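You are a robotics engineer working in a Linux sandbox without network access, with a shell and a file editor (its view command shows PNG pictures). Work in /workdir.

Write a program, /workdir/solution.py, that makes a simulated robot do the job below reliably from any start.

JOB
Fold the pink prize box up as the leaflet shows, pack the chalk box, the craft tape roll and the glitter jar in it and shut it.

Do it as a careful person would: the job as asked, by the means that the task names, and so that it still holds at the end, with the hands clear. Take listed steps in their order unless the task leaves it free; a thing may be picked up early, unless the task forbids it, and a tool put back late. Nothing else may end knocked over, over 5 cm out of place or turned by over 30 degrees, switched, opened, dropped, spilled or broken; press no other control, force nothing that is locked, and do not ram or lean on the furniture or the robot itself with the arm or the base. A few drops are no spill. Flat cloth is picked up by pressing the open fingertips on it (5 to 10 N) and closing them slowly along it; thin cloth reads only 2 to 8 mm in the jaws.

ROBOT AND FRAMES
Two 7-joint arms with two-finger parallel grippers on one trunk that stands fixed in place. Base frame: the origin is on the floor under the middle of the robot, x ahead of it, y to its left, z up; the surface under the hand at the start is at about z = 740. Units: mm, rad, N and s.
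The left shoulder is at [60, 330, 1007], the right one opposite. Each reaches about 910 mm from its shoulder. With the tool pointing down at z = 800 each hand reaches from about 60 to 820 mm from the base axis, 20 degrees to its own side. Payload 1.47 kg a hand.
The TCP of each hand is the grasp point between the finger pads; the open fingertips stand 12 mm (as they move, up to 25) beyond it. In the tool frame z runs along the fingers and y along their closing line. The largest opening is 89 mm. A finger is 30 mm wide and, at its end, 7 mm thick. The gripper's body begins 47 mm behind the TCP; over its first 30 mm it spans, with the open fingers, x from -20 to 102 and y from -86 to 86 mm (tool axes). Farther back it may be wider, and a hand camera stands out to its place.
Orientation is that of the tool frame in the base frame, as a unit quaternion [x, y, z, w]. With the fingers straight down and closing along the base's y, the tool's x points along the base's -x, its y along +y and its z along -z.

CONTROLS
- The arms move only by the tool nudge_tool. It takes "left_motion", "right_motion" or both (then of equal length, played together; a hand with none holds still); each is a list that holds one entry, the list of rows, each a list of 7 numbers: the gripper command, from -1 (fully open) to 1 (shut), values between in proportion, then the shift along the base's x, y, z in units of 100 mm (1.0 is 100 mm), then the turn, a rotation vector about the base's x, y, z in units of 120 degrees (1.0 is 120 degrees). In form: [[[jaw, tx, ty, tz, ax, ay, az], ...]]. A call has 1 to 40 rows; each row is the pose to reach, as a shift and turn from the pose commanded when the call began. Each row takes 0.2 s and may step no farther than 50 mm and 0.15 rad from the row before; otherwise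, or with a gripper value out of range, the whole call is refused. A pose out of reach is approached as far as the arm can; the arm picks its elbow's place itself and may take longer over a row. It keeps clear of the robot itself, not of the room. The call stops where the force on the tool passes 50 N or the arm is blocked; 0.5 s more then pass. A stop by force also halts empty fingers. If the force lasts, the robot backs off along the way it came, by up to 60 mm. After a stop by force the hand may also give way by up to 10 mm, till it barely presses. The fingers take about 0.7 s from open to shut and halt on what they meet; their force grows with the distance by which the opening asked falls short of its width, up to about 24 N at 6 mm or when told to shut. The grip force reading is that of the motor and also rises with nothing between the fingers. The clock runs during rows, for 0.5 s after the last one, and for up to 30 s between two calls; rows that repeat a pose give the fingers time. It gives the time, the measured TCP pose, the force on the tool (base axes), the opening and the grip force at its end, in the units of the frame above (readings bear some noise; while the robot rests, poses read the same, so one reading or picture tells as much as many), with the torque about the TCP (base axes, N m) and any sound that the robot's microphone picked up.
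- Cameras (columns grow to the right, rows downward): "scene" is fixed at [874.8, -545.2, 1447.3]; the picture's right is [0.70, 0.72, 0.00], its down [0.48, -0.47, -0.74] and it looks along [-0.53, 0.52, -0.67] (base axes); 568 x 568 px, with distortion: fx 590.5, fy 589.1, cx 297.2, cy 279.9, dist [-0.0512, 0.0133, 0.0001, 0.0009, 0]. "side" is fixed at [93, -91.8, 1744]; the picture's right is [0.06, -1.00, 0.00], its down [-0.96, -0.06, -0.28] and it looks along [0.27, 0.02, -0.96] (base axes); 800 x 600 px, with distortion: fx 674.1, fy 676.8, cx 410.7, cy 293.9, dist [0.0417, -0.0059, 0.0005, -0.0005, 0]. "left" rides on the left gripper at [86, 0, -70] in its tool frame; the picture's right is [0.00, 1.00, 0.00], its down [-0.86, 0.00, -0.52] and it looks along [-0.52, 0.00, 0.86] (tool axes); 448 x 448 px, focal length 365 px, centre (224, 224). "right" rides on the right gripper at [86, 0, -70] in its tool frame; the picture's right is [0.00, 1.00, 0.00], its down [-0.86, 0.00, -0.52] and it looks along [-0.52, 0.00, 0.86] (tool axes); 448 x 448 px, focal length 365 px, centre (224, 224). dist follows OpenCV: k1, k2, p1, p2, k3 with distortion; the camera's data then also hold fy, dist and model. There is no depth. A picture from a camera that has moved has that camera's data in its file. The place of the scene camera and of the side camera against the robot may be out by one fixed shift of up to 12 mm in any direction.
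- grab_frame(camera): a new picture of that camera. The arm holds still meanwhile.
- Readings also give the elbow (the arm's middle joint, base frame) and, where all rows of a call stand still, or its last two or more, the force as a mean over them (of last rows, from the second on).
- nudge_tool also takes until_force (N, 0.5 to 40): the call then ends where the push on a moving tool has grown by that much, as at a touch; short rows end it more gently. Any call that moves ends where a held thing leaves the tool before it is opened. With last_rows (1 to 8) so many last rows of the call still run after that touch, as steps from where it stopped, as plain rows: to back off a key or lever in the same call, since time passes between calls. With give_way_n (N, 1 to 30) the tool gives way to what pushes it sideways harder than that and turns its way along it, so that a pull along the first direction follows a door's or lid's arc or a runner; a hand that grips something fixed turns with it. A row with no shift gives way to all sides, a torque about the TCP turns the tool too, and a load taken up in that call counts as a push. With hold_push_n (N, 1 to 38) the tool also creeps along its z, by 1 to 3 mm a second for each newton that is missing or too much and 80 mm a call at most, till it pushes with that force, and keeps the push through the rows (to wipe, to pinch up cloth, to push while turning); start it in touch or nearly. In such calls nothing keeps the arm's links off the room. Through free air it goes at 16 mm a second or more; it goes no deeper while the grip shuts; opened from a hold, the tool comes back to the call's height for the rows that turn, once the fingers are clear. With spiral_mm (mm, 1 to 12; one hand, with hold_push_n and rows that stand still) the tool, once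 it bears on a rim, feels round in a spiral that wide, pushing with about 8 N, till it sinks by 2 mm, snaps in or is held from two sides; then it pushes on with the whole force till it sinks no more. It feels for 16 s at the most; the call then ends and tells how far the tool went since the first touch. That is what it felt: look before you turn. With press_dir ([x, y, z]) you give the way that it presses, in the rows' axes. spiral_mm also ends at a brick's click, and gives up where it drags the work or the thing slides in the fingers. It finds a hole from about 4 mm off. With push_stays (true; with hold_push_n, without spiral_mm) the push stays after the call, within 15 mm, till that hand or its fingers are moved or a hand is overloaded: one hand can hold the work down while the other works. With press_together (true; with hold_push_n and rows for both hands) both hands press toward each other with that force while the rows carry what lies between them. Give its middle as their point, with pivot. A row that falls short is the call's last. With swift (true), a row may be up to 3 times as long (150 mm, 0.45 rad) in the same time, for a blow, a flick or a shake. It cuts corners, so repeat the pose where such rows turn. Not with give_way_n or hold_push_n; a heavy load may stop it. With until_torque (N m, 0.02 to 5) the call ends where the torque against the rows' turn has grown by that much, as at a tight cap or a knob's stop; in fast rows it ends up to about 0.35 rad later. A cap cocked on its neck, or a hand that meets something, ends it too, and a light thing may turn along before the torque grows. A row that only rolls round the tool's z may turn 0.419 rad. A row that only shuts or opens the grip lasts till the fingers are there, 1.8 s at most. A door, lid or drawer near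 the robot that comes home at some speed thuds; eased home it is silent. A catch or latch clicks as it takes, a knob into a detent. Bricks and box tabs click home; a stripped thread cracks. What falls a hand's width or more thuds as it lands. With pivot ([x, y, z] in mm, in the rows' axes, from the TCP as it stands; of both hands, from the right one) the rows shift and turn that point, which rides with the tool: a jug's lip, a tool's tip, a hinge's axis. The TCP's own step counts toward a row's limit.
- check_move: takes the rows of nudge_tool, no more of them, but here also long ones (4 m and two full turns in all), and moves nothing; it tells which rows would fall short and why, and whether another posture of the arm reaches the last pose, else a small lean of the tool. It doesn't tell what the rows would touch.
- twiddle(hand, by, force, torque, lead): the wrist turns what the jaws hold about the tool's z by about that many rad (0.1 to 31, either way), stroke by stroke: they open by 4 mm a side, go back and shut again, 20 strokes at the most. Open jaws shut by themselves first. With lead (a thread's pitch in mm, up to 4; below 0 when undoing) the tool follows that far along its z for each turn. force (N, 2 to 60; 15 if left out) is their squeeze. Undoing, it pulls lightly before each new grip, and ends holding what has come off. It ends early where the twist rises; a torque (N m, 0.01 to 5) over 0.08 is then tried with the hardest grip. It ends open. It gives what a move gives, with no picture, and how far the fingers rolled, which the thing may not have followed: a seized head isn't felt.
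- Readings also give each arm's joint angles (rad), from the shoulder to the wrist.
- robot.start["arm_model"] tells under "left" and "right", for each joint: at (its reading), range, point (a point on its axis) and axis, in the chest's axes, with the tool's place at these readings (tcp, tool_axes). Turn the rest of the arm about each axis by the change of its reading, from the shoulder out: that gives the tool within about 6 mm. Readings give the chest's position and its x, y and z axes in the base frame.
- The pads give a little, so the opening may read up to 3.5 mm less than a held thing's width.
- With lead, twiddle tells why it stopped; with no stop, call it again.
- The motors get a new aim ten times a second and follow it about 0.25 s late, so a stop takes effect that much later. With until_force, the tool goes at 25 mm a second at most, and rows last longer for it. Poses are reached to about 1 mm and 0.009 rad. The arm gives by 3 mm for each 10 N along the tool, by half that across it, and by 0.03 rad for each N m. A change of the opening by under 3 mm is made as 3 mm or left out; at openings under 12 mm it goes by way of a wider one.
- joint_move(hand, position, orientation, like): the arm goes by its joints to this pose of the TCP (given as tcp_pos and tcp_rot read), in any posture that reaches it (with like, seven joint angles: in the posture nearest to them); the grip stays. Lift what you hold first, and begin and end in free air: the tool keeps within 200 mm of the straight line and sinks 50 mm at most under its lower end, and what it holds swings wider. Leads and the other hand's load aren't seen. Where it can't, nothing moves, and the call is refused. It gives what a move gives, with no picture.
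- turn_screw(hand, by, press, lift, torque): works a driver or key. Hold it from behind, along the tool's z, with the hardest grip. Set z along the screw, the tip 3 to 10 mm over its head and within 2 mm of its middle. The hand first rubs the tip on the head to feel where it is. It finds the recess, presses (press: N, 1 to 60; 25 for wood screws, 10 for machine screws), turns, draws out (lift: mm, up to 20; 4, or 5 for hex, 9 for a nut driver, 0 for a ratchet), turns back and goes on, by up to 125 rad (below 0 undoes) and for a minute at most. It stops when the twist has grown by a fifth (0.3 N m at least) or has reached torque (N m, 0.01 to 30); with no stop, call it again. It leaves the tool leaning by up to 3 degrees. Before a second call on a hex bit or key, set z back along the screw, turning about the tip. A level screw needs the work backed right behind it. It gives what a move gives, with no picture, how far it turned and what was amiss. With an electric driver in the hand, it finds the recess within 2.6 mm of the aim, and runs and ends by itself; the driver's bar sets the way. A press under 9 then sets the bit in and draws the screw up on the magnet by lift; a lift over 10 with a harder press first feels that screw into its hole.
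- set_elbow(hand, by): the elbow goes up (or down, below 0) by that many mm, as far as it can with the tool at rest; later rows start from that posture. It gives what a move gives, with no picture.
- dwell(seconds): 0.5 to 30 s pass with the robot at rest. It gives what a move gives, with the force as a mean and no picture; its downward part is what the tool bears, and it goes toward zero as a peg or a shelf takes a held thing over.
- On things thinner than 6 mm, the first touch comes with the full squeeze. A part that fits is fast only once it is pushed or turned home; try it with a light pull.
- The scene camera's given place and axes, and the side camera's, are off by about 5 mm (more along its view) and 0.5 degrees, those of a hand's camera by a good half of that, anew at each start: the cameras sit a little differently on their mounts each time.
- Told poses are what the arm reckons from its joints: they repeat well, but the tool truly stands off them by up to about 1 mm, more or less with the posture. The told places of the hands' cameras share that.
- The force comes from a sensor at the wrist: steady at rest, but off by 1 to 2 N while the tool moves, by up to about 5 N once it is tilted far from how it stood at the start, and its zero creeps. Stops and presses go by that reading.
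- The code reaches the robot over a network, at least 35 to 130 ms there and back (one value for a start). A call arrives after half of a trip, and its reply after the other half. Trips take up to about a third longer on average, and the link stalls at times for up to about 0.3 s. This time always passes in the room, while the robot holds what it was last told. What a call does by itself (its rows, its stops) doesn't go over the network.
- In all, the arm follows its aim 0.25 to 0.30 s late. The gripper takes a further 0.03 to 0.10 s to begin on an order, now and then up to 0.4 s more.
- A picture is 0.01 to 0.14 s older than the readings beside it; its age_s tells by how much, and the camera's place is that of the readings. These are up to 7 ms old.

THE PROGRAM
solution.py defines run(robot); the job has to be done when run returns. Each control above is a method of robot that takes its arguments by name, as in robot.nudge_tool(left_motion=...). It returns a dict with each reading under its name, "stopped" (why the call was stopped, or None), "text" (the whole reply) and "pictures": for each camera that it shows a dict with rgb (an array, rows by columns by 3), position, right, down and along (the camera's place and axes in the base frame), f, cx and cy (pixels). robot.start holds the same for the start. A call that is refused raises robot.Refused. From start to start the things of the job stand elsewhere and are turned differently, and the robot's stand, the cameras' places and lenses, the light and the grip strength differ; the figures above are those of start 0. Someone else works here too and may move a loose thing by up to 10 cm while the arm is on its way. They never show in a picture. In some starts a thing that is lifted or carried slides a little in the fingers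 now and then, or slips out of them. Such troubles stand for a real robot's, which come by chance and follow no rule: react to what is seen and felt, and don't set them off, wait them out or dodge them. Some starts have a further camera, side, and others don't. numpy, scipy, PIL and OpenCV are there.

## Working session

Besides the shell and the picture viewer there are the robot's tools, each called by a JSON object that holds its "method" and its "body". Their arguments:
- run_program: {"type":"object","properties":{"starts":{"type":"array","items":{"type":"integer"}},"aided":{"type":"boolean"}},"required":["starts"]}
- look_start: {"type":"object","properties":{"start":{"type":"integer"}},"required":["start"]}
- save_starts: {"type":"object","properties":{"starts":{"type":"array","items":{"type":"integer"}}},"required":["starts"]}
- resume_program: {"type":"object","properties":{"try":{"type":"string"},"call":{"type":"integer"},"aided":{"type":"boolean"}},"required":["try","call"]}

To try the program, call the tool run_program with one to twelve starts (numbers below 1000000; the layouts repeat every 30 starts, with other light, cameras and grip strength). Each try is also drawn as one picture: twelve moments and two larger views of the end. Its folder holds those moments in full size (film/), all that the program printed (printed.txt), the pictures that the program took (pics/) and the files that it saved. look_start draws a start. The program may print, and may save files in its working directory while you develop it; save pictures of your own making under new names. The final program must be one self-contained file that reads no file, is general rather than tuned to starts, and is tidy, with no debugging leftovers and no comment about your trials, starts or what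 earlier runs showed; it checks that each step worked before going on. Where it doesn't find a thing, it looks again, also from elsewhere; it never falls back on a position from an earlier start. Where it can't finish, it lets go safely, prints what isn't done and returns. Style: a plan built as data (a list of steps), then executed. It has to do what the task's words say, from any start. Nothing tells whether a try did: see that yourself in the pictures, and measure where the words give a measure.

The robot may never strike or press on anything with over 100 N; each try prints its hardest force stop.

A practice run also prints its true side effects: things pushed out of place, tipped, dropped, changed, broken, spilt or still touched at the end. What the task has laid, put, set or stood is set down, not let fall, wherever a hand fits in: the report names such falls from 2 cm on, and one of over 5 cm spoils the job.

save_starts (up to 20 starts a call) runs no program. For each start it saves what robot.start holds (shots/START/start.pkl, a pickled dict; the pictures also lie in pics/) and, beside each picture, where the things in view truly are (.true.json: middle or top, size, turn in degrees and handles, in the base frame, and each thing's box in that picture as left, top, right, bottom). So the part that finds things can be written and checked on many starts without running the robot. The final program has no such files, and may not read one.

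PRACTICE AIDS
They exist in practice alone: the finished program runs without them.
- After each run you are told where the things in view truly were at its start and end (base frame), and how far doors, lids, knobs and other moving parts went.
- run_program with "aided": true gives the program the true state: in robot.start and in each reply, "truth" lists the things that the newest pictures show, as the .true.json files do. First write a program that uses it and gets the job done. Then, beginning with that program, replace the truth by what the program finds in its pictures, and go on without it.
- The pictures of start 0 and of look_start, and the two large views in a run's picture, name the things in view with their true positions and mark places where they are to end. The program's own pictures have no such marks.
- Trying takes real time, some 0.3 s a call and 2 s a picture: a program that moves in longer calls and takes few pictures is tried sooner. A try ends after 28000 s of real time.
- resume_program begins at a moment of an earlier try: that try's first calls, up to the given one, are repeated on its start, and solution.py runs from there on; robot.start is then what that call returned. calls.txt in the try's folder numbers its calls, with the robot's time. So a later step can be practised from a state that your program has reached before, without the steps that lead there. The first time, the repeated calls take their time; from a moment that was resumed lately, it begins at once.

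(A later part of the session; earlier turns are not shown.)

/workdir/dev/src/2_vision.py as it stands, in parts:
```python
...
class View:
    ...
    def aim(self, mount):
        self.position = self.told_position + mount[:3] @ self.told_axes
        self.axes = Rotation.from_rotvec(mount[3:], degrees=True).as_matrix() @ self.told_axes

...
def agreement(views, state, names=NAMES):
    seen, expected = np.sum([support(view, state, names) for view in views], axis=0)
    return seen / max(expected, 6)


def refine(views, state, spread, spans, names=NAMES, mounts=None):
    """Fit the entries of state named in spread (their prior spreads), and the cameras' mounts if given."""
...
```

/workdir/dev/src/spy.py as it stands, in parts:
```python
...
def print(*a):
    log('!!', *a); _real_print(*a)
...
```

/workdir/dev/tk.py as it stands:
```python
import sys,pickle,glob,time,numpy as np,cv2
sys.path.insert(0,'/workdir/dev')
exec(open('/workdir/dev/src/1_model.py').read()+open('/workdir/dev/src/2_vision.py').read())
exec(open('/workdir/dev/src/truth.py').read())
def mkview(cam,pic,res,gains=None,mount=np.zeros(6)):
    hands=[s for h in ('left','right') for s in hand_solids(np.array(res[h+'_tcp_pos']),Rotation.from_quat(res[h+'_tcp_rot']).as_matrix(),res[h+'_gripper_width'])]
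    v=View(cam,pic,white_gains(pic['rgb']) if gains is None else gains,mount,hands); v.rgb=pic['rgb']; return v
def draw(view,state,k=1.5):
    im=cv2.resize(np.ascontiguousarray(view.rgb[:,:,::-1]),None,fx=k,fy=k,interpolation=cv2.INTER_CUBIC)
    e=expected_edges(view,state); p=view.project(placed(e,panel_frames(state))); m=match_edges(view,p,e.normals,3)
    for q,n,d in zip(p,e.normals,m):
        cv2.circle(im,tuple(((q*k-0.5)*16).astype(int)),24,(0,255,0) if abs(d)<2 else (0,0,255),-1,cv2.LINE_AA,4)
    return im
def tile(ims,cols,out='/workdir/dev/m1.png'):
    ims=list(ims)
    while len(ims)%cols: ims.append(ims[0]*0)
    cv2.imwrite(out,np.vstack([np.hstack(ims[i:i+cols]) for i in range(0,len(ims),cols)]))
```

```bash
cd /workdir; cut -c1-175 runs/031_start1/log.txt | tail -n +121 | grep -v "_spy_look"; cat >> dev/tk.py <<'E'
def load(run,n):
    f=glob.glob(f'/workdir/runs/{run:03d}_*/v_{n:03d}_*.pkl')[0]; d=pickle.load(open(f,'rb'))
    d['view']=mkview(f.split('_')[-1][:-4],d['pic'],d['res'],d['gains'],d['mount']); return d
E
cat > /tmp/t4.py <<'E'
exec(open('/workdir/dev/tk.py').read())
ims=[]
m=load(31,46)['mount'],load(31,167)['mount']
for n in (27,28,33,34,37,63,85,108,124):
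    d=load(31,n); v=d['view']; v.aim(m[v.camera=='left']); T={**d['true'],'z':747.7}
    st=refine([v],T,{'x':2,'y':2,'yaw':.5},(4,3))
    print(n,v.camera,round(agreement([v],st),2),[round(float(st[k]-T[k]),1) for k in('x','y','yaw')])
    ims.append(draw(v,st,1))
tile(ims,3)
E
python3 /tmp/t4.py
```

```text
#131 fold_ear:830 dwell:575 | bN=148
#132 fold_ear:831 r(-30.8,-63.9,16.2) F(-0,0,0) w30 el1171 | bN=88 ~=531,-217,-4.0
#133 fold_ear:832 r(-30.8,-64.1,93.6) F(0,-0,0) w30 | 
   look#135 err(-1.5,1.5,-0.0) a0.88 bN=88/88 SF=77/81
   -> miss -1.8
== 5 fold the far front ear in try 0 call 135 t=263
#136 let_go:666 rise:553 l(-3.4,87.0,66.7) F(-0,-0,0) w60 |  stopped in row 3 (left hand): the held thing left 
#137 let_go:666 rise:553 l(-1.4,85.1,91.6) F(-0,0,-0) w60 | 
#138 fold_ear:819 hold:655 l(-30.0,146.0,60.9) F(-0,-0,0) w50 | 
#139 bear_on:641 touch:560 l(-29.3,145.8,8.2) F(-1,0,1) w50 | 
#140 bear_on:645 push:564 l(-28.4,145.6,7.2) F(-7,5,29) w52 g9 | 
   look#142 err(-0.2,1.9,-0.3) a0.88 fF=-12/-13
#143 fold_ear:824 r(97.9,106.6,21.6) F(0,0,1) w64 el1159 | 
#144 fold_ear:825 r(87.8,106.7,22.6) F(0,-0,0) w7 el1166 | SF=86 fF=-2
#145 fold_ear:826 r(49.8,68.3,22.3) F(0,1,1) w7 el1163 | SF=88 fF=88 ~=532,-218,-3.5
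#146 fold_ear:828 r(50.3,18.2,16.1) F(-0,1,1) w30 el1175 | SF=83 fF=149
#147 fold_ear:830 dwell:575 | fF=148 ~=533,-218,-3.5
#148 fold_ear:831 r(31.1,64.0,16.2) F(0,0,0) w30 el1172 | fF=88
#149 fold_ear:832 r(31.8,63.9,93.4) F(0,0,1) w30 | 
   look#151 err(-1.3,2.0,-0.1) a0.89 fF=89/88
   -> miss -2.0
== 6 fold the near front ear in try 0 call 151 t=301
#152 fold_ear:817 hold:655 r(-0.8,-109.2,59.4) F(-0,0,0) w60 | 
#153 bear_on:641 touch:560 r(0.3,-110.0,9.2) F(1,-0,2) w57 | 
#154 bear_on:645 push:564 r(0.7,-109.8,8.1) F(-5,-1,26) w62 g10 | 
#155 let_go:666 rise:553 l(-32.3,148.4,60.9) F(-0,0,1) w48 |  stopped in row 3 (left hand): the held thing left 
#156 let_go:666 rise:553 l(-28.3,147.0,91.2) F(0,0,0) w48 | 
   look#158 err(-1.3,-0.2,-0.1) a0.93 fN=-12/-12
#159 fold_ear:824 l(-97.7,106.4,22.5) F(0,0,0) w64 | ~=534,-218,-3.5
#160 fold_ear:825 l(-87.8,106.1,21.4) F(0,-0,-0) w6 | SN=85 fN=-1
#161 fold_ear:826 l(-49.7,68.7,21.7) F(0,1,0) w6 el1174 | SN=88 fN=88
#162 fold_ear:828 l(-50.3,18.6,15.9) F(1,0,0) w30 el1170 | SN=83 fN=151
#163 fold_ear:830 dwell:575 | fN=150 ~=535,-218,-3.5 cr=616,75,758,t0 gl=353,36,760,t0
#164 fold_ear:831 l(-31.5,64.1,15.8) F(0,-0,0) w30 | fN=89 ~=534,-218,-3.5
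#165 fold_ear:832 l(-31.9,64.5,92.3) F(-0,-0,-0) w30 | ~=535,-218,-3.5 ch=565,197,758,t0
   look#167 err(-2.7,-1.4,-0.3) a0.86 bN=91/88 SN=86/83 fN=89/89
   -> miss -3.2
END  167 calls 41 pics
27 left 0.7 [-0.3, 0.7, 0.0]
28 right 0.79 [0.1, 0.2, -0.1]
33 left 0.66 [-0.1, -1.6, 0.1]
34 right 0.75 [-0.6, 1.0, 0.2]
37 right 0.88 [-0.2, -0.2, -0.1]
63 right 0.88 [-0.9, 0.3, 0.0]
85 right 0.82 [-0.4, 0.2, 0.2]
108 right 0.86 [0.4, 1.2, -0.1]
124 right 0.9 [-0.7, 2.2, 0.1]
```

View /workdir/dev/m1.png

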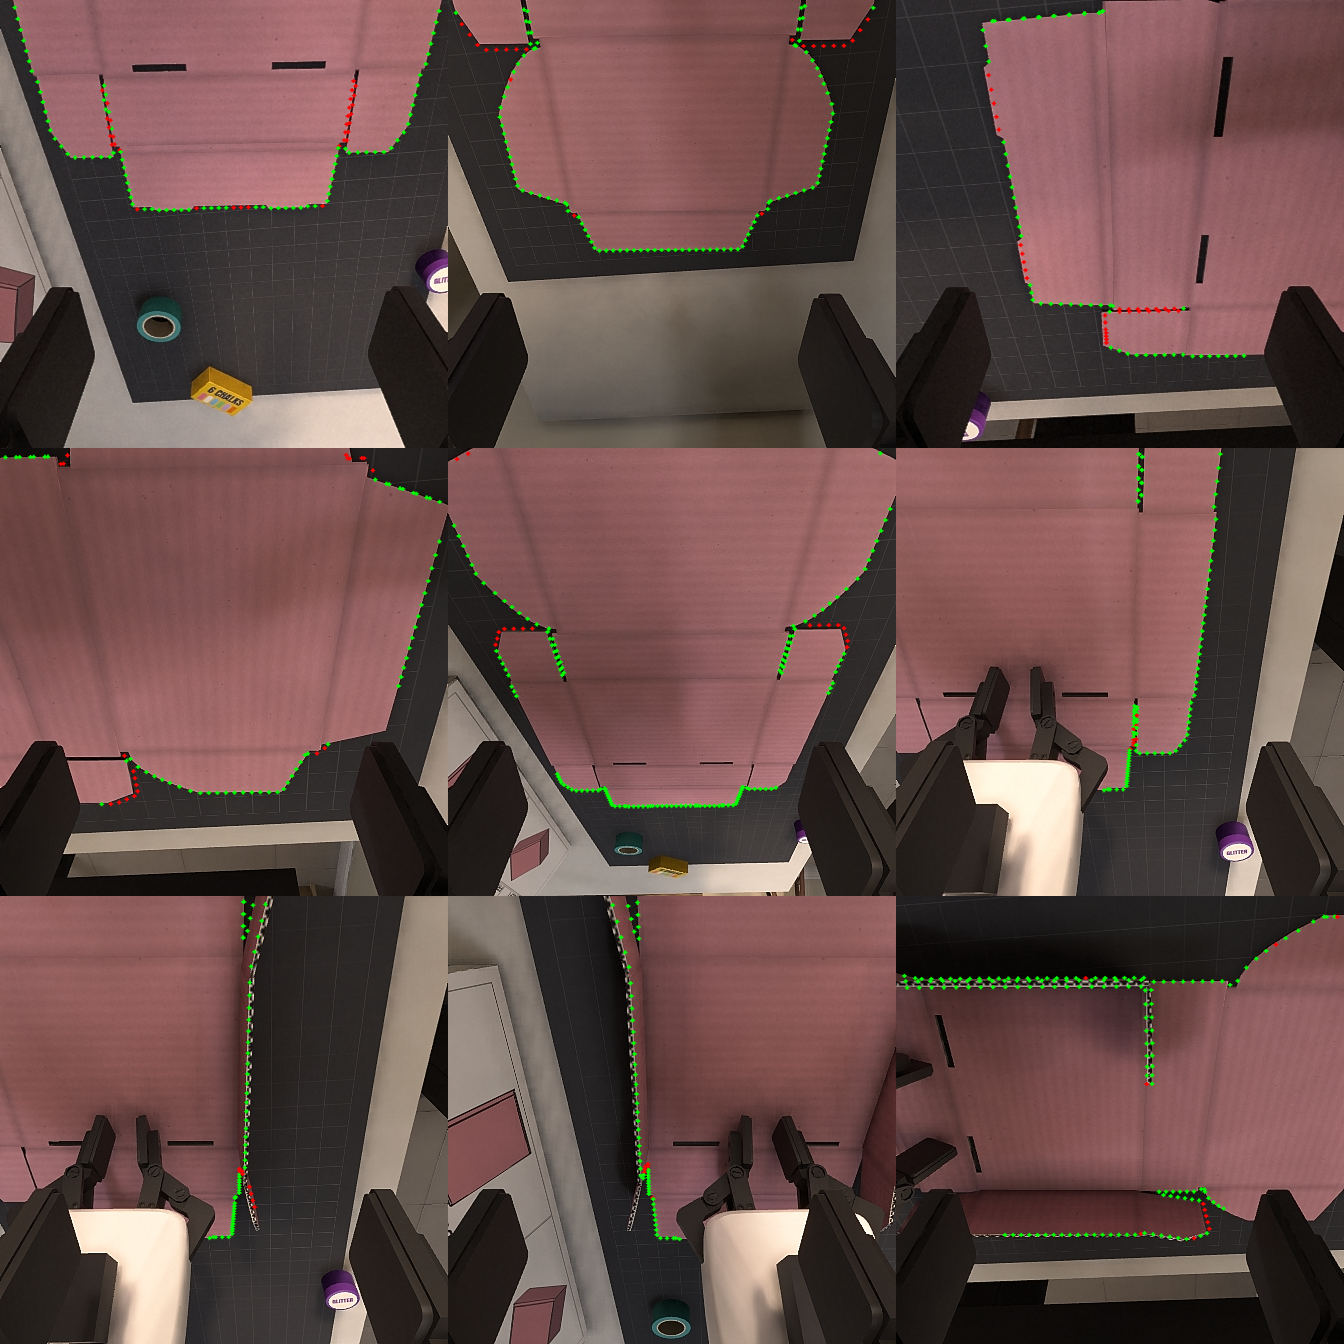

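```bash
cd /workdir && ls && ls dev dev/src && wc -l dev/src/*
```

```text
dev
pics
runs
shots
solution.py
start0
dev:
build.py
e1.py
e10.py
e11.py
e12.py
e13.py
e14.py
e15.py
e16.py
e17.py
e18.py
e19.py
e2.py
e20.py
e3.py
e4.py
e5.py
e6.py
e7.py
e8.py
e9.py
lay.py
lib0.py
m1.png
m2.png
mont.py
rect.py
src
summ.py
tk.py
zoom.py

dev/src:
1_model.py
2_vision.py
3_arms.py
4_job.py
5_fold.py
6_lid.py
7_pack.py
8_plan.py
spy.py
truth.py
  168 dev/src/1_model.py
  266 dev/src/2_vision.py
  148 dev/src/3_arms.py
  108 dev/src/4_job.py
  261 dev/src/5_fold.py
  207 dev/src/6_lid.py
   97 dev/src/7_pack.py
   55 dev/src/8_plan.py
  110 dev/src/spy.py
   31 dev/src/truth.py
 1451 total
```

```bash
cd /workdir && cat dev/src/1_model.py dev/src/2_vision.py
```

```text
"""Fold the pink prize box, pack the chalk box, the tape roll and the glitter jar, and shut it.

Lengths are in mm and angles in degrees. Most places are given in the box frame: its origin is under
the middle of the box's floor, u runs across the blank away from the robot, v runs from the lid toward
the front wall and h is the height over the board. Azimuths turn from u toward v.
"""
from collections import namedtuple

import cv2
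import numpy as np
from scipy.spatial.transform import Rotation

NEAR, FAR = -1, 1
BACK, FRONT = -1, 1
TABLE_Z = 740.0
BOARD = 8.0
CARD = 3.0


class Trouble(Exception):
    """An attempt at a step cannot go on."""


def sind(angle):
    return np.sin(np.radians(angle))


def cosd(angle):
    return np.cos(np.radians(angle))


def heading(azimuth):
    return np.array([cosd(azimuth), sind(azimuth), 0.0])


def wrap(angle, period=360):
    return (angle + period / 2) % period - period / 2


def turn_matrix(axis, angle):
    x, y, z = axis
    cross = np.array([[0, -z, y], [z, 0, -x], [-y, x, 0]])
    return np.eye(3) + sind(angle) * cross + (1 - cosd(angle)) * cross @ cross


# ---------------------------------------------------------------------------------------------------
# The blank: convex panels as they lie flat, each hinged to its parent.

Panel = namedtuple('Panel', 'parent hinge outward outline')


def side_name(side):
    return 'near side' if side == NEAR else 'far side'


def ear_name(side, end):
    return f"{'near' if side == NEAR else 'far'} {'back' if end == BACK else 'front'} ear"


def wing_name(side):
    return 'near wing' if side == NEAR else 'far wing'


def blank_panels():
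    def strip(v0, v1, half0, half1):
        return [(-half0, v0), (half0, v0), (half1, v1), (-half1, v1)]

    panels = {
        'floor': Panel(None, (0, -72), 90, strip(-72, 72, 86.5, 86.5)),
        'front': Panel('floor', (0, 72), 90, strip(72, 120, 86.2, 86.2)),
        'rim': Panel('front', (0, 120), 90, strip(120, 126, 82.6, 82.6)),
        'inner': Panel('rim', (0, 126), 90, strip(126, 171.3, 82.6, 80)),
        'back': Panel(None, (0, -72), -90, strip(-72, -120, 86.2, 86.2)),
        'lid': Panel('back', (0, -120), -90, strip(-120, -252.5, 82, 82)),
        'flap': Panel('lid', (0, -252.5), -90, strip(-252.5, -290.5, 76.5, 65)),
    }
    ear = [(88.2, 68.5), (131.4, 68.5), (131.4, 108.8), (121.4, 126.8), (88.2, 126.8)]
    tab = [(30, 171.3), (63, 171.3), (62, 174), (31, 174)]
    wall = [(86.5, -68), (133.4, -68), (133.4, 68), (86.5, 68)]
    wing = [(81.5, -125), (91.5, -128), (101.5, -138), (111.5, -153), (120.5, -168), (120.5, -229), (81.5, -243)]
    for side in (NEAR, FAR):
        outward = 90 - 90 * side
        panels[side_name(side)] = Panel('floor', (side * 86.5, 0), outward, [(side * u, v) for u, v in wall])
        panels[wing_name(side)] = Panel('lid', (side * 81.5, 0), outward, [(side * u, v) for u, v in wing])
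        panels[f'tab {side}'] = Panel('inner', (0, 171.3), 90, [(side * u, v) for u, v in tab])
        for end in (BACK, FRONT):
            panels[ear_name(side, end)] = Panel(side_name(side), (0, end * 68.5), end * 90,
                                                [(side * u, end * v) for u, v in ear])
    return panels


PANELS = blank_panels()
PLACE = ('x', 'y', 'z', 'yaw')


def panel_frames(state):
    """Turn and shift that carry each flat panel to where it is; state holds PLACE and the fold angles."""
    frames = {None: (turn_matrix((0, 0, 1), state['yaw']), np.array([state['x'], state['y'], state['z']]))}
    for name, panel in PANELS.items():
        fold = turn_matrix(heading(panel.outward - 90), state[name])
        hinge = np.array([*panel.hinge, CARD / 2])
        turn, shift = frames[panel.parent]
        frames[name] = turn @ fold, shift + turn @ (hinge - fold @ hinge)
    return frames


def carried_by(name):
    """The panel and all that hang on it."""
    return [name] + [n for child, panel in PANELS.items() if panel.parent == name for n in carried_by(child)]


CLEAR, PINK, CUT, HIDDEN = range(4)
MOST_FACES = 9
Shape = namedtuple('Shape', 'normals offsets kinds points tangents')


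def panel_shape(name):
    """The faces of a flat panel, and points with their tangents along its cut and creased edges."""
    panel = PANELS[name]
    creases = [panel] + [p for p in PANELS.values() if p.parent == name]
    outline = np.array([(*corner, 0.0) for corner in panel.outline])
    faces = [((0, 0, 1), CARD, PINK), ((0, 0, -1), 0, PINK)]
    points, tangents = [], []
    for a, b in zip(outline, np.roll(outline, -1, axis=0)):
        length = np.linalg.norm(b - a)
        tangent = (b - a) / length
        normal = np.cross(tangent, (0, 0, 1))
        normal *= np.sign(normal @ (a - outline.mean(axis=0)))
        creased = any(abs((np.array([a, b]) - (*p.hinge, 0)) @ heading(p.outward)).max() < 1 for p in creases)
        grown = CARD / 2 if creased else 0
        faces.append((normal, normal @ a + grown, PINK if creased else CUT))
        count = max(1, int(length // 6))
        for share in (np.arange(count) + 0.5) / count:
            for height in (0, CARD):
                points.append(a + share * (b - a) + grown * normal + (0, 0, height))
                tangents.append(tangent)
    faces += [faces[0]] * (MOST_FACES - len(faces))
    return Shape(*(np.array(column) for column in (*zip(*faces), points, tangents)))


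SHAPES = {name: panel_shape(name) for name in PANELS}


def hand_solids(position, turn, width):
    """Roomy boxes round the fingers, body and camera of a hand, as (normals, offsets, kinds)."""
    half = width / 2
    boxes = [((-19, half - 3, -35), (19, half + 17, 29)), ((-19, -half - 17, -35), (19, 3 - half, 29)),
             ((-16, -half - 45, -65), (16, half + 45, -15)), ((-42, -58, -300), (42, 58, -44)),
             ((66, -20, -100), (106, 20, -50)), ((-60, -20, -120), (0, 20, -68))]
    normals = np.vstack([turn.T, -turn.T, [turn[:, 0]] * (MOST_FACES - 6)])
    return [(normals, np.r_[high, np.negative(low), [high[0]] * (MOST_FACES - 6)] + normals @ position,
             np.full(MOST_FACES, HIDDEN)) for low, high in boxes]


def cast(solids, origin, rays):
    """What each ray meets first among convex solids, and how far off."""
    kind, reach = np.full(len(rays), CLEAR), np.full(len(rays), np.inf)
    for normals, offsets, kinds in solids:
        slope = rays @ normals.T
        slope[slope == 0] = 1e-12
        crossing = (offsets - normals @ origin) / slope
        entering = np.where(slope < 0, crossing, -np.inf)
        enter, leave = entering.max(axis=1), np.where(slope > 0, crossing, np.inf).min(axis=1)
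        hit = (enter > 0) & (enter < leave) & (enter < reach)
        kind[hit], reach[hit] = kinds[entering[hit].argmax(axis=1)], enter[hit]
    return kind, reach


# ---------------------------------------------------------------------------------------------------
# Seeing the blank: the model's edges between pink and anything else are fitted to the pictures.

Edges = namedtuple('Edges', 'panel points normals')


def white_gains(rgb):
    """Channel gains that make the bulk of what is not pink grey."""
    colour = cv2.GaussianBlur(rgb.astype(np.float32), (0, 0), 2)[::4, ::4].reshape(-1, 3)
    colour = colour[(colour.min(axis=1) > 20) & (colour.max(axis=1) < 245)]
    tint = np.log(colour[:, [0, 2]] / colour[:, [1]])
    tint = tint[abs(tint @ (1, 0.7)) < 0.2]
    red, blue = np.exp(-np.median(tint, axis=0)) if len(tint) > 100 else (1, 1)
    return np.array([red, 1, blue], np.float32)


def sample(image, pixels):
    """Values of an image at pixel places of any shape; NaN off the picture."""
    x, y = pixels[..., 0] - 0.5, pixels[..., 1] - 0.5
    inside = (x >= 0) & (y >= 0) & (x < image.shape[1] - 1) & (y < image.shape[0] - 1)
    x, y = np.where(inside, x, 0), np.where(inside, y, 0)
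    i, j = y.astype(int), x.astype(int)
    upper = image[i, j] + (x - j) * (image[i, j + 1] - image[i, j])
    lower = image[i + 1, j] + (x - j) * (image[i + 1, j + 1] - image[i + 1, j])
    return np.where(inside, upper + (y - i) * (lower - upper), np.nan)


class View:
    """A picture with its camera. The mount error is a shift and a turn in the camera's own axes."""

    def __init__(self, camera, picture, gains, mount, hands):
        self.camera, self.hands = camera, hands
        self.told_position = np.array(picture['position'], float)
        self.told_axes = Rotation.from_matrix([picture['right'], picture['down'], picture['along']]).as_matrix()
        self.focal = np.array([picture['f'], picture.get('fy', picture['f'])])
        self.centre = np.array([picture['cx'], picture['cy']])
        self.bulge = picture.get('dist', (0, 0))[:2]
        self.size = np.array(picture['rgb'].shape[1::-1])
        self.colour = cv2.GaussianBlur(picture['rgb'].astype(np.float32) * gains, (0, 0), 0.7)
        red, green, blue = self.colour.transpose(2, 0, 1)
        self.pinkness = red - green + 0.7 * (blue - green)
        share = self.pinkness / (self.colour.mean(axis=2) + 25)
        self.pink = np.clip((share - 0.05) / 0.12, 0, 1) * (blue - red < 0.3 * green)
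        self.aim(mount)

    def aim(self, mount):
        self.position = self.told_position + mount[:3] @ self.told_axes
        self.axes = Rotation.from_rotvec(mount[3:], degrees=True).as_matrix() @ self.told_axes

    def project(self, points):
        local = (points - self.position) @ self.axes.T
        flat = local[..., :2] / np.maximum(local[..., 2:], 1e-3)
        square = np.minimum((flat ** 2).sum(axis=-1, keepdims=True), 2)
        return self.centre + self.focal * flat * (1 + self.bulge[0] * square + self.bulge[1] * square ** 2)

    def rays(self, pixels):
        flat = (pixels - self.centre) / self.focal
        square = np.minimum((flat ** 2).sum(axis=-1, keepdims=True), 2)
        flat = flat / (1 + self.bulge[0] * square + self.bulge[1] * square ** 2)
        rays = np.concatenate([flat, np.ones_like(square)], axis=-1) @ self.axes
        return rays / np.linalg.norm(rays, axis=-1, keepdims=True)

    def on_plane(self, pixels, z):
        rays = self.rays(np.asarray(pixels, float))
        return self.position + rays * (z - self.position[2]) / np.minimum(rays[..., 2:], -1e-3)


NAMES = list(PANELS)


def placed(edges, frames):
    turns, shifts = (np.array([frames[name][k] for name in NAMES])[edges.panel] for k in (0, 1))
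    return np.einsum('nij,nj->ni', turns, edges.points) + shifts


def expected_edges(view, state, names=NAMES, margin=-5):
    """Where pink should end in this view; the normals point out of the pink, in the picture."""
    frames = panel_frames(state)
    solids = list(view.hands)
    for name, shape in SHAPES.items():
        normals = shape.normals @ frames[name][0].T
        solids.append((normals, shape.offsets + normals @ frames[name][1], shape.kinds))
    panel = np.concatenate([np.full(len(SHAPES[name].points), NAMES.index(name)) for name in names])
    points = np.vstack([SHAPES[name].points for name in names])
    tangents = np.vstack([SHAPES[name].tangents for name in names])
    world = placed(Edges(panel, points, None), frames)
    pixels = view.project(world)
    along = view.project(placed(Edges(panel, points + tangents, None), frames)) - pixels
    keep = ((pixels > -margin) & (pixels < view.size + margin)).all(axis=1) & (np.hypot(*along.T) > 0.2)
    panel, points, world, pixels, along = (a[keep] for a in (panel, points, world, pixels, along))
    normals = along[:, ::-1] * (1, -1) / np.hypot(*along.T)[:, None]
    probes = pixels + np.array([-2.2, -0.3, 0.3, 2.2])[:, None, None] * normals
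    kind, reach = (a.reshape(4, -1) for a in cast(solids, view.position, view.rays(probes).reshape(-1, 3)))
    pink = kind == PINK
    keep = (pink[0] == pink[1]) & (pink[1] != pink[2]) & (pink[2] == pink[3]) & (kind != HIDDEN).all(axis=0)
    keep &= abs(reach[1:3].min(axis=0) - np.linalg.norm(world - view.position, axis=1)) < 5
    return Edges(panel[keep], points[keep], (normals * np.where(pink[1], 1, -1)[:, None])[keep])


def match_edges(view, pixels, normals, span):
    """Distance along each normal to the likeliest place where pink ends; NaN where there is none."""
    steps = np.arange(-span - 2, span + 2.1, 0.5)
    places = pixels[:, None] + steps[:, None] * normals[:, None]
    level, pink = sample(view.pinkness, places), sample(view.pink, places)
    drop = np.nan_to_num(level[:, 2:-6] - level[:, 6:-2])
    real = (level[:, 8:] < 0.6 * level[:, :-8]) & (pink[:, :-8] > 0.4)
    real[:, 1:-1] &= (drop[:, 1:-1] >= drop[:, :-2]) & (drop[:, 1:-1] >= drop[:, 2:])
    real[:, [0, -1]] = False
    merit = np.where(real, drop, 0) * np.exp(-(steps[4:-4] / span) ** 2)
    best, rows = np.clip(merit.argmax(axis=1), 1, merit.shape[1] - 2), np.arange(len(pixels))
    before, peak, after = (drop[rows, best + k] for k in (-1, 0, 1))
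    fine = 0.25 * (after - before) / np.maximum(2 * peak - before - after, 1e-6)
    return np.where(merit[rows, best] > 0, steps[4:-4][best] + fine, np.nan)


def support(view, state, names=NAMES, slack=2.0):
    """How many of the expected edge points are seen, and how many are expected."""
    edges = expected_edges(view, state, names)
    offsets = match_edges(view, view.project(placed(edges, panel_frames(state))), edges.normals, slack + 1)
    return float(np.nansum(np.exp(-(offsets / slack) ** 4))), len(offsets)


def agreement(views, state, names=NAMES):
    seen, expected = np.sum([support(view, state, names) for view in views], axis=0)
    return seen / max(expected, 6)


def refine(views, state, spread, spans, names=NAMES, mounts=None):
    """Fit the entries of state named in spread (their prior spreads), and the cameras' mounts if given."""
    keys, cameras = list(spread), list(mounts or {})
    prior = np.array([state[key] for key in keys] + [0.0] * 6 * len(cameras))
    scale = np.array([spread[key] for key in keys] + [3, 3, 3, 0.4, 0.4, 0.4] * len(cameras))
    values = np.concatenate([prior[:len(keys)], *(mounts[camera] for camera in cameras)])

    def unpack(vector):
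        for k, camera in enumerate(cameras):
            mounts[camera] = vector[len(keys) + 6 * k:][:6].copy()
        for view in views:
            if view.camera in cameras:
                view.aim(mounts[view.camera])
        return {**state, **dict(zip(keys, vector))}

    def across(vector):
        frames = panel_frames(unpack(vector))
        return np.concatenate([(view.project(placed(e, frames)) * e.normals).sum(axis=1)
                               for view, e in zip(views, edges)])

    for span in spans:
        now = unpack(values)
        edges = [expected_edges(view, now, names) for view in views]
        miss = np.concatenate([match_edges(view, view.project(placed(e, panel_frames(now))), e.normals, span)
                               for view, e in zip(views, edges)])
        found = np.isfinite(miss)
        start = across(values)
        slopes = np.array([across(values + 0.01 * unit) - start for unit in np.eye(len(values))]).T[found] / 0.01
        step = np.zeros(len(values))
        for tolerance in span * np.array([2, 1, 0.5, 0.35, 0.25, 0.25]):
            weight = 1 / (1 + ((miss[found] - slopes @ step) / tolerance) ** 2) ** 2 / (1 + span / 2)
            step = np.linalg.solve((slopes.T * weight) @ slopes + np.diag(scale ** -2.0),
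                                   (slopes.T * weight) @ miss[found] + (prior - values) / scale ** 2)
        values = values + step
    return unpack(values)


def sweep_angle(views, state, name, low, high):
    """The fold angle of one panel that the pictures bear out best."""
    family = carried_by(name)
    angles = np.arange(low, high + 1, 1.0 if name in ('back', 'lid', 'floor') else 2.5)
    merits = []
    for angle in angles:
        seen, expected = np.sum([support(view, {**state, name: angle}, family, 3.0) for view in views], axis=0)
        merits.append(seen - 0.35 * expected)
    return float(angles[np.argmax(merits)])


def search(views, state, reach, turns, pitch, names=NAMES):
    """Try the blank, folded as it is, on a grid of places round where it was; give the best."""
    shifts = np.arange(-reach, reach + 1, pitch)
    grid = np.array([(x, y, 0) for x in shifts for y in shifts], float)
    centre = np.array([state['x'], state['y'], state['z']])
    merit = np.zeros((len(turns), len(grid)))
    for view in views:
        distance = np.linalg.norm(centre - view.position)
        edges = expected_edges(view, state, names, margin=int(reach * view.focal[0] / distance))
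        edges = Edges(*(column[::1 + len(edges.panel) // 200] for column in edges))
        gap = 1.5 + 0.7 * pitch * view.focal[0] / distance
        pink = cv2.GaussianBlur(view.pink, (0, 0), gap / 2)
        for k, turn in enumerate(turns):
            pixels = view.project(placed(edges, panel_frames({**state, 'yaw': state['yaw'] + turn})) + grid[:, None])
            inner, outer = (sample(pink, pixels + sign * gap * edges.normals) for sign in (-1, 1))
            merit[k] += np.nansum(inner - outer - 0.15, axis=1)
    k, cell = np.unravel_index(merit.argmax(), merit.shape)
    return {**state, 'x': state['x'] + grid[cell, 0], 'y': state['y'] + grid[cell, 1], 'yaw': state['yaw'] + turns[k]}


def track(views, state, play, ranges, reach):
    """Update the state from the views: first its place, then the angles in ranges, then all together.

    play gives the spread of the angles that may have changed a little."""
    moved = {name for key in ranges for name in carried_by(key)}
    trusted = [name for name in NAMES if name not in moved]
    far = reach > 40
    state = search(views, state, reach, np.arange(-20, 21, 4) if far else (-2, 0, 2), 8 if far else 4, trusted)
    spread = {'x': 6, 'y': 6, 'yaw': 2, **play}
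    state = refine(views, state, spread, (8, 5), trusted)
    for name, (low, high) in ranges.items():
        state[name] = sweep_angle(views, state, name, low, high)
    return refine(views, state, {**spread, **dict.fromkeys(ranges, 6)}, (5, 3, 3))


# ---------------------------------------------------------------------------------------------------
# Seeing the items: the outline of each patch of the item's colour is fitted with the item's shape.

Item = namedtuple('Item', 'name length width height round tint threshold berth')
Sighting = namedtuple('Sighting', 'centre yaw misfit')

CHALK = Item('chalk box', 62, 36, 20, False, lambda r, g, b: np.minimum(r, g) - b, 0.40, (0, -2, 90))
TAPE = Item('craft tape roll', 42, 42, 20, True, lambda r, g, b: np.minimum(g, b) - r, 0.20, (-47, -2, 0))
JAR = Item('glitter jar', 34, 34, 24, True, lambda r, g, b: np.minimum(r, b - 0.15 * r) - g, 0.10, (48, -2, 0))
ITEMS = (CHALK, TAPE, JAR)
COMPASS = np.array([heading(azimuth)[:2] for azimuth in range(0, 360, 10)])


def footprint(item, centre, yaw):
    """Points round the foot of an item."""
    if item.round:
        return centre + np.array([heading(azimuth) for azimuth in range(0, 360, 12)]) * item.width / 2
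    return centre + np.array([a * item.length / 2 * heading(yaw) + b * item.width / 2 * heading(yaw + 90)
                              for a, b in ((1, 1), (-1, 1), (-1, -1), (1, -1))])


def fit_item(view, item, outline, z):
    """The place on the level z at which the item's silhouette is most like this outline."""
    extent = (outline @ COMPASS.T).max(axis=0)
    ground = view.on_plane(outline, z + item.height / 2)
    (x, y), (long, short), angle = cv2.minAreaRect(ground[:, :2].astype(np.float32))

    def misses(guess):
        foot = footprint(item, np.array([guess[0], guess[1], z]), guess[2])
        corners = view.project(np.vstack([foot, foot + (0, 0, item.height)]))
        return (corners @ COMPASS.T).max(axis=0) - extent

    guess = np.array([x, y, angle + (90 if long < short else 0)])
    for _ in range(6):
        miss = misses(guess)
        slopes = np.array([misses(guess + 0.3 * unit) - miss for unit in np.eye(3)]).T / 0.3
        guess -= np.linalg.solve(slopes.T @ slopes + np.diag([0.1, 0.1, 1.0 + 1e6 * item.round]), slopes.T @ miss)
    centre = np.array([guess[0], guess[1], z])
    misfit = np.sqrt(np.mean(misses(guess) ** 2)) * np.linalg.norm(centre - view.position) / view.focal[0]
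    return Sighting(centre, wrap(guess[2], 180), misfit)


def find_item(view, item, z):
    """The best sighting of an item that is wholly in the picture, or None."""
    share = item.tint(*view.colour.transpose(2, 0, 1)) / (view.colour.max(axis=2) + 20)
    mask = (cv2.GaussianBlur(share, (0, 0), 0.8) > item.threshold).astype(np.uint8)
    mask = cv2.morphologyEx(mask, cv2.MORPH_CLOSE, np.ones((5, 5), np.uint8))
    sightings = []
    for contour in cv2.findContours(mask, cv2.RETR_EXTERNAL, cv2.CHAIN_APPROX_NONE)[0]:
        hull = cv2.convexHull(contour)
        outline = hull[:, 0] + 0.5
        if cv2.contourArea(hull) > 120 and outline.min() > 2 and (outline < view.size - 2).all():
            sightings.append(fit_item(view, item, outline, z))
    return min((s for s in sightings if s.misfit < 5), key=lambda s: s.misfit, default=None)
```

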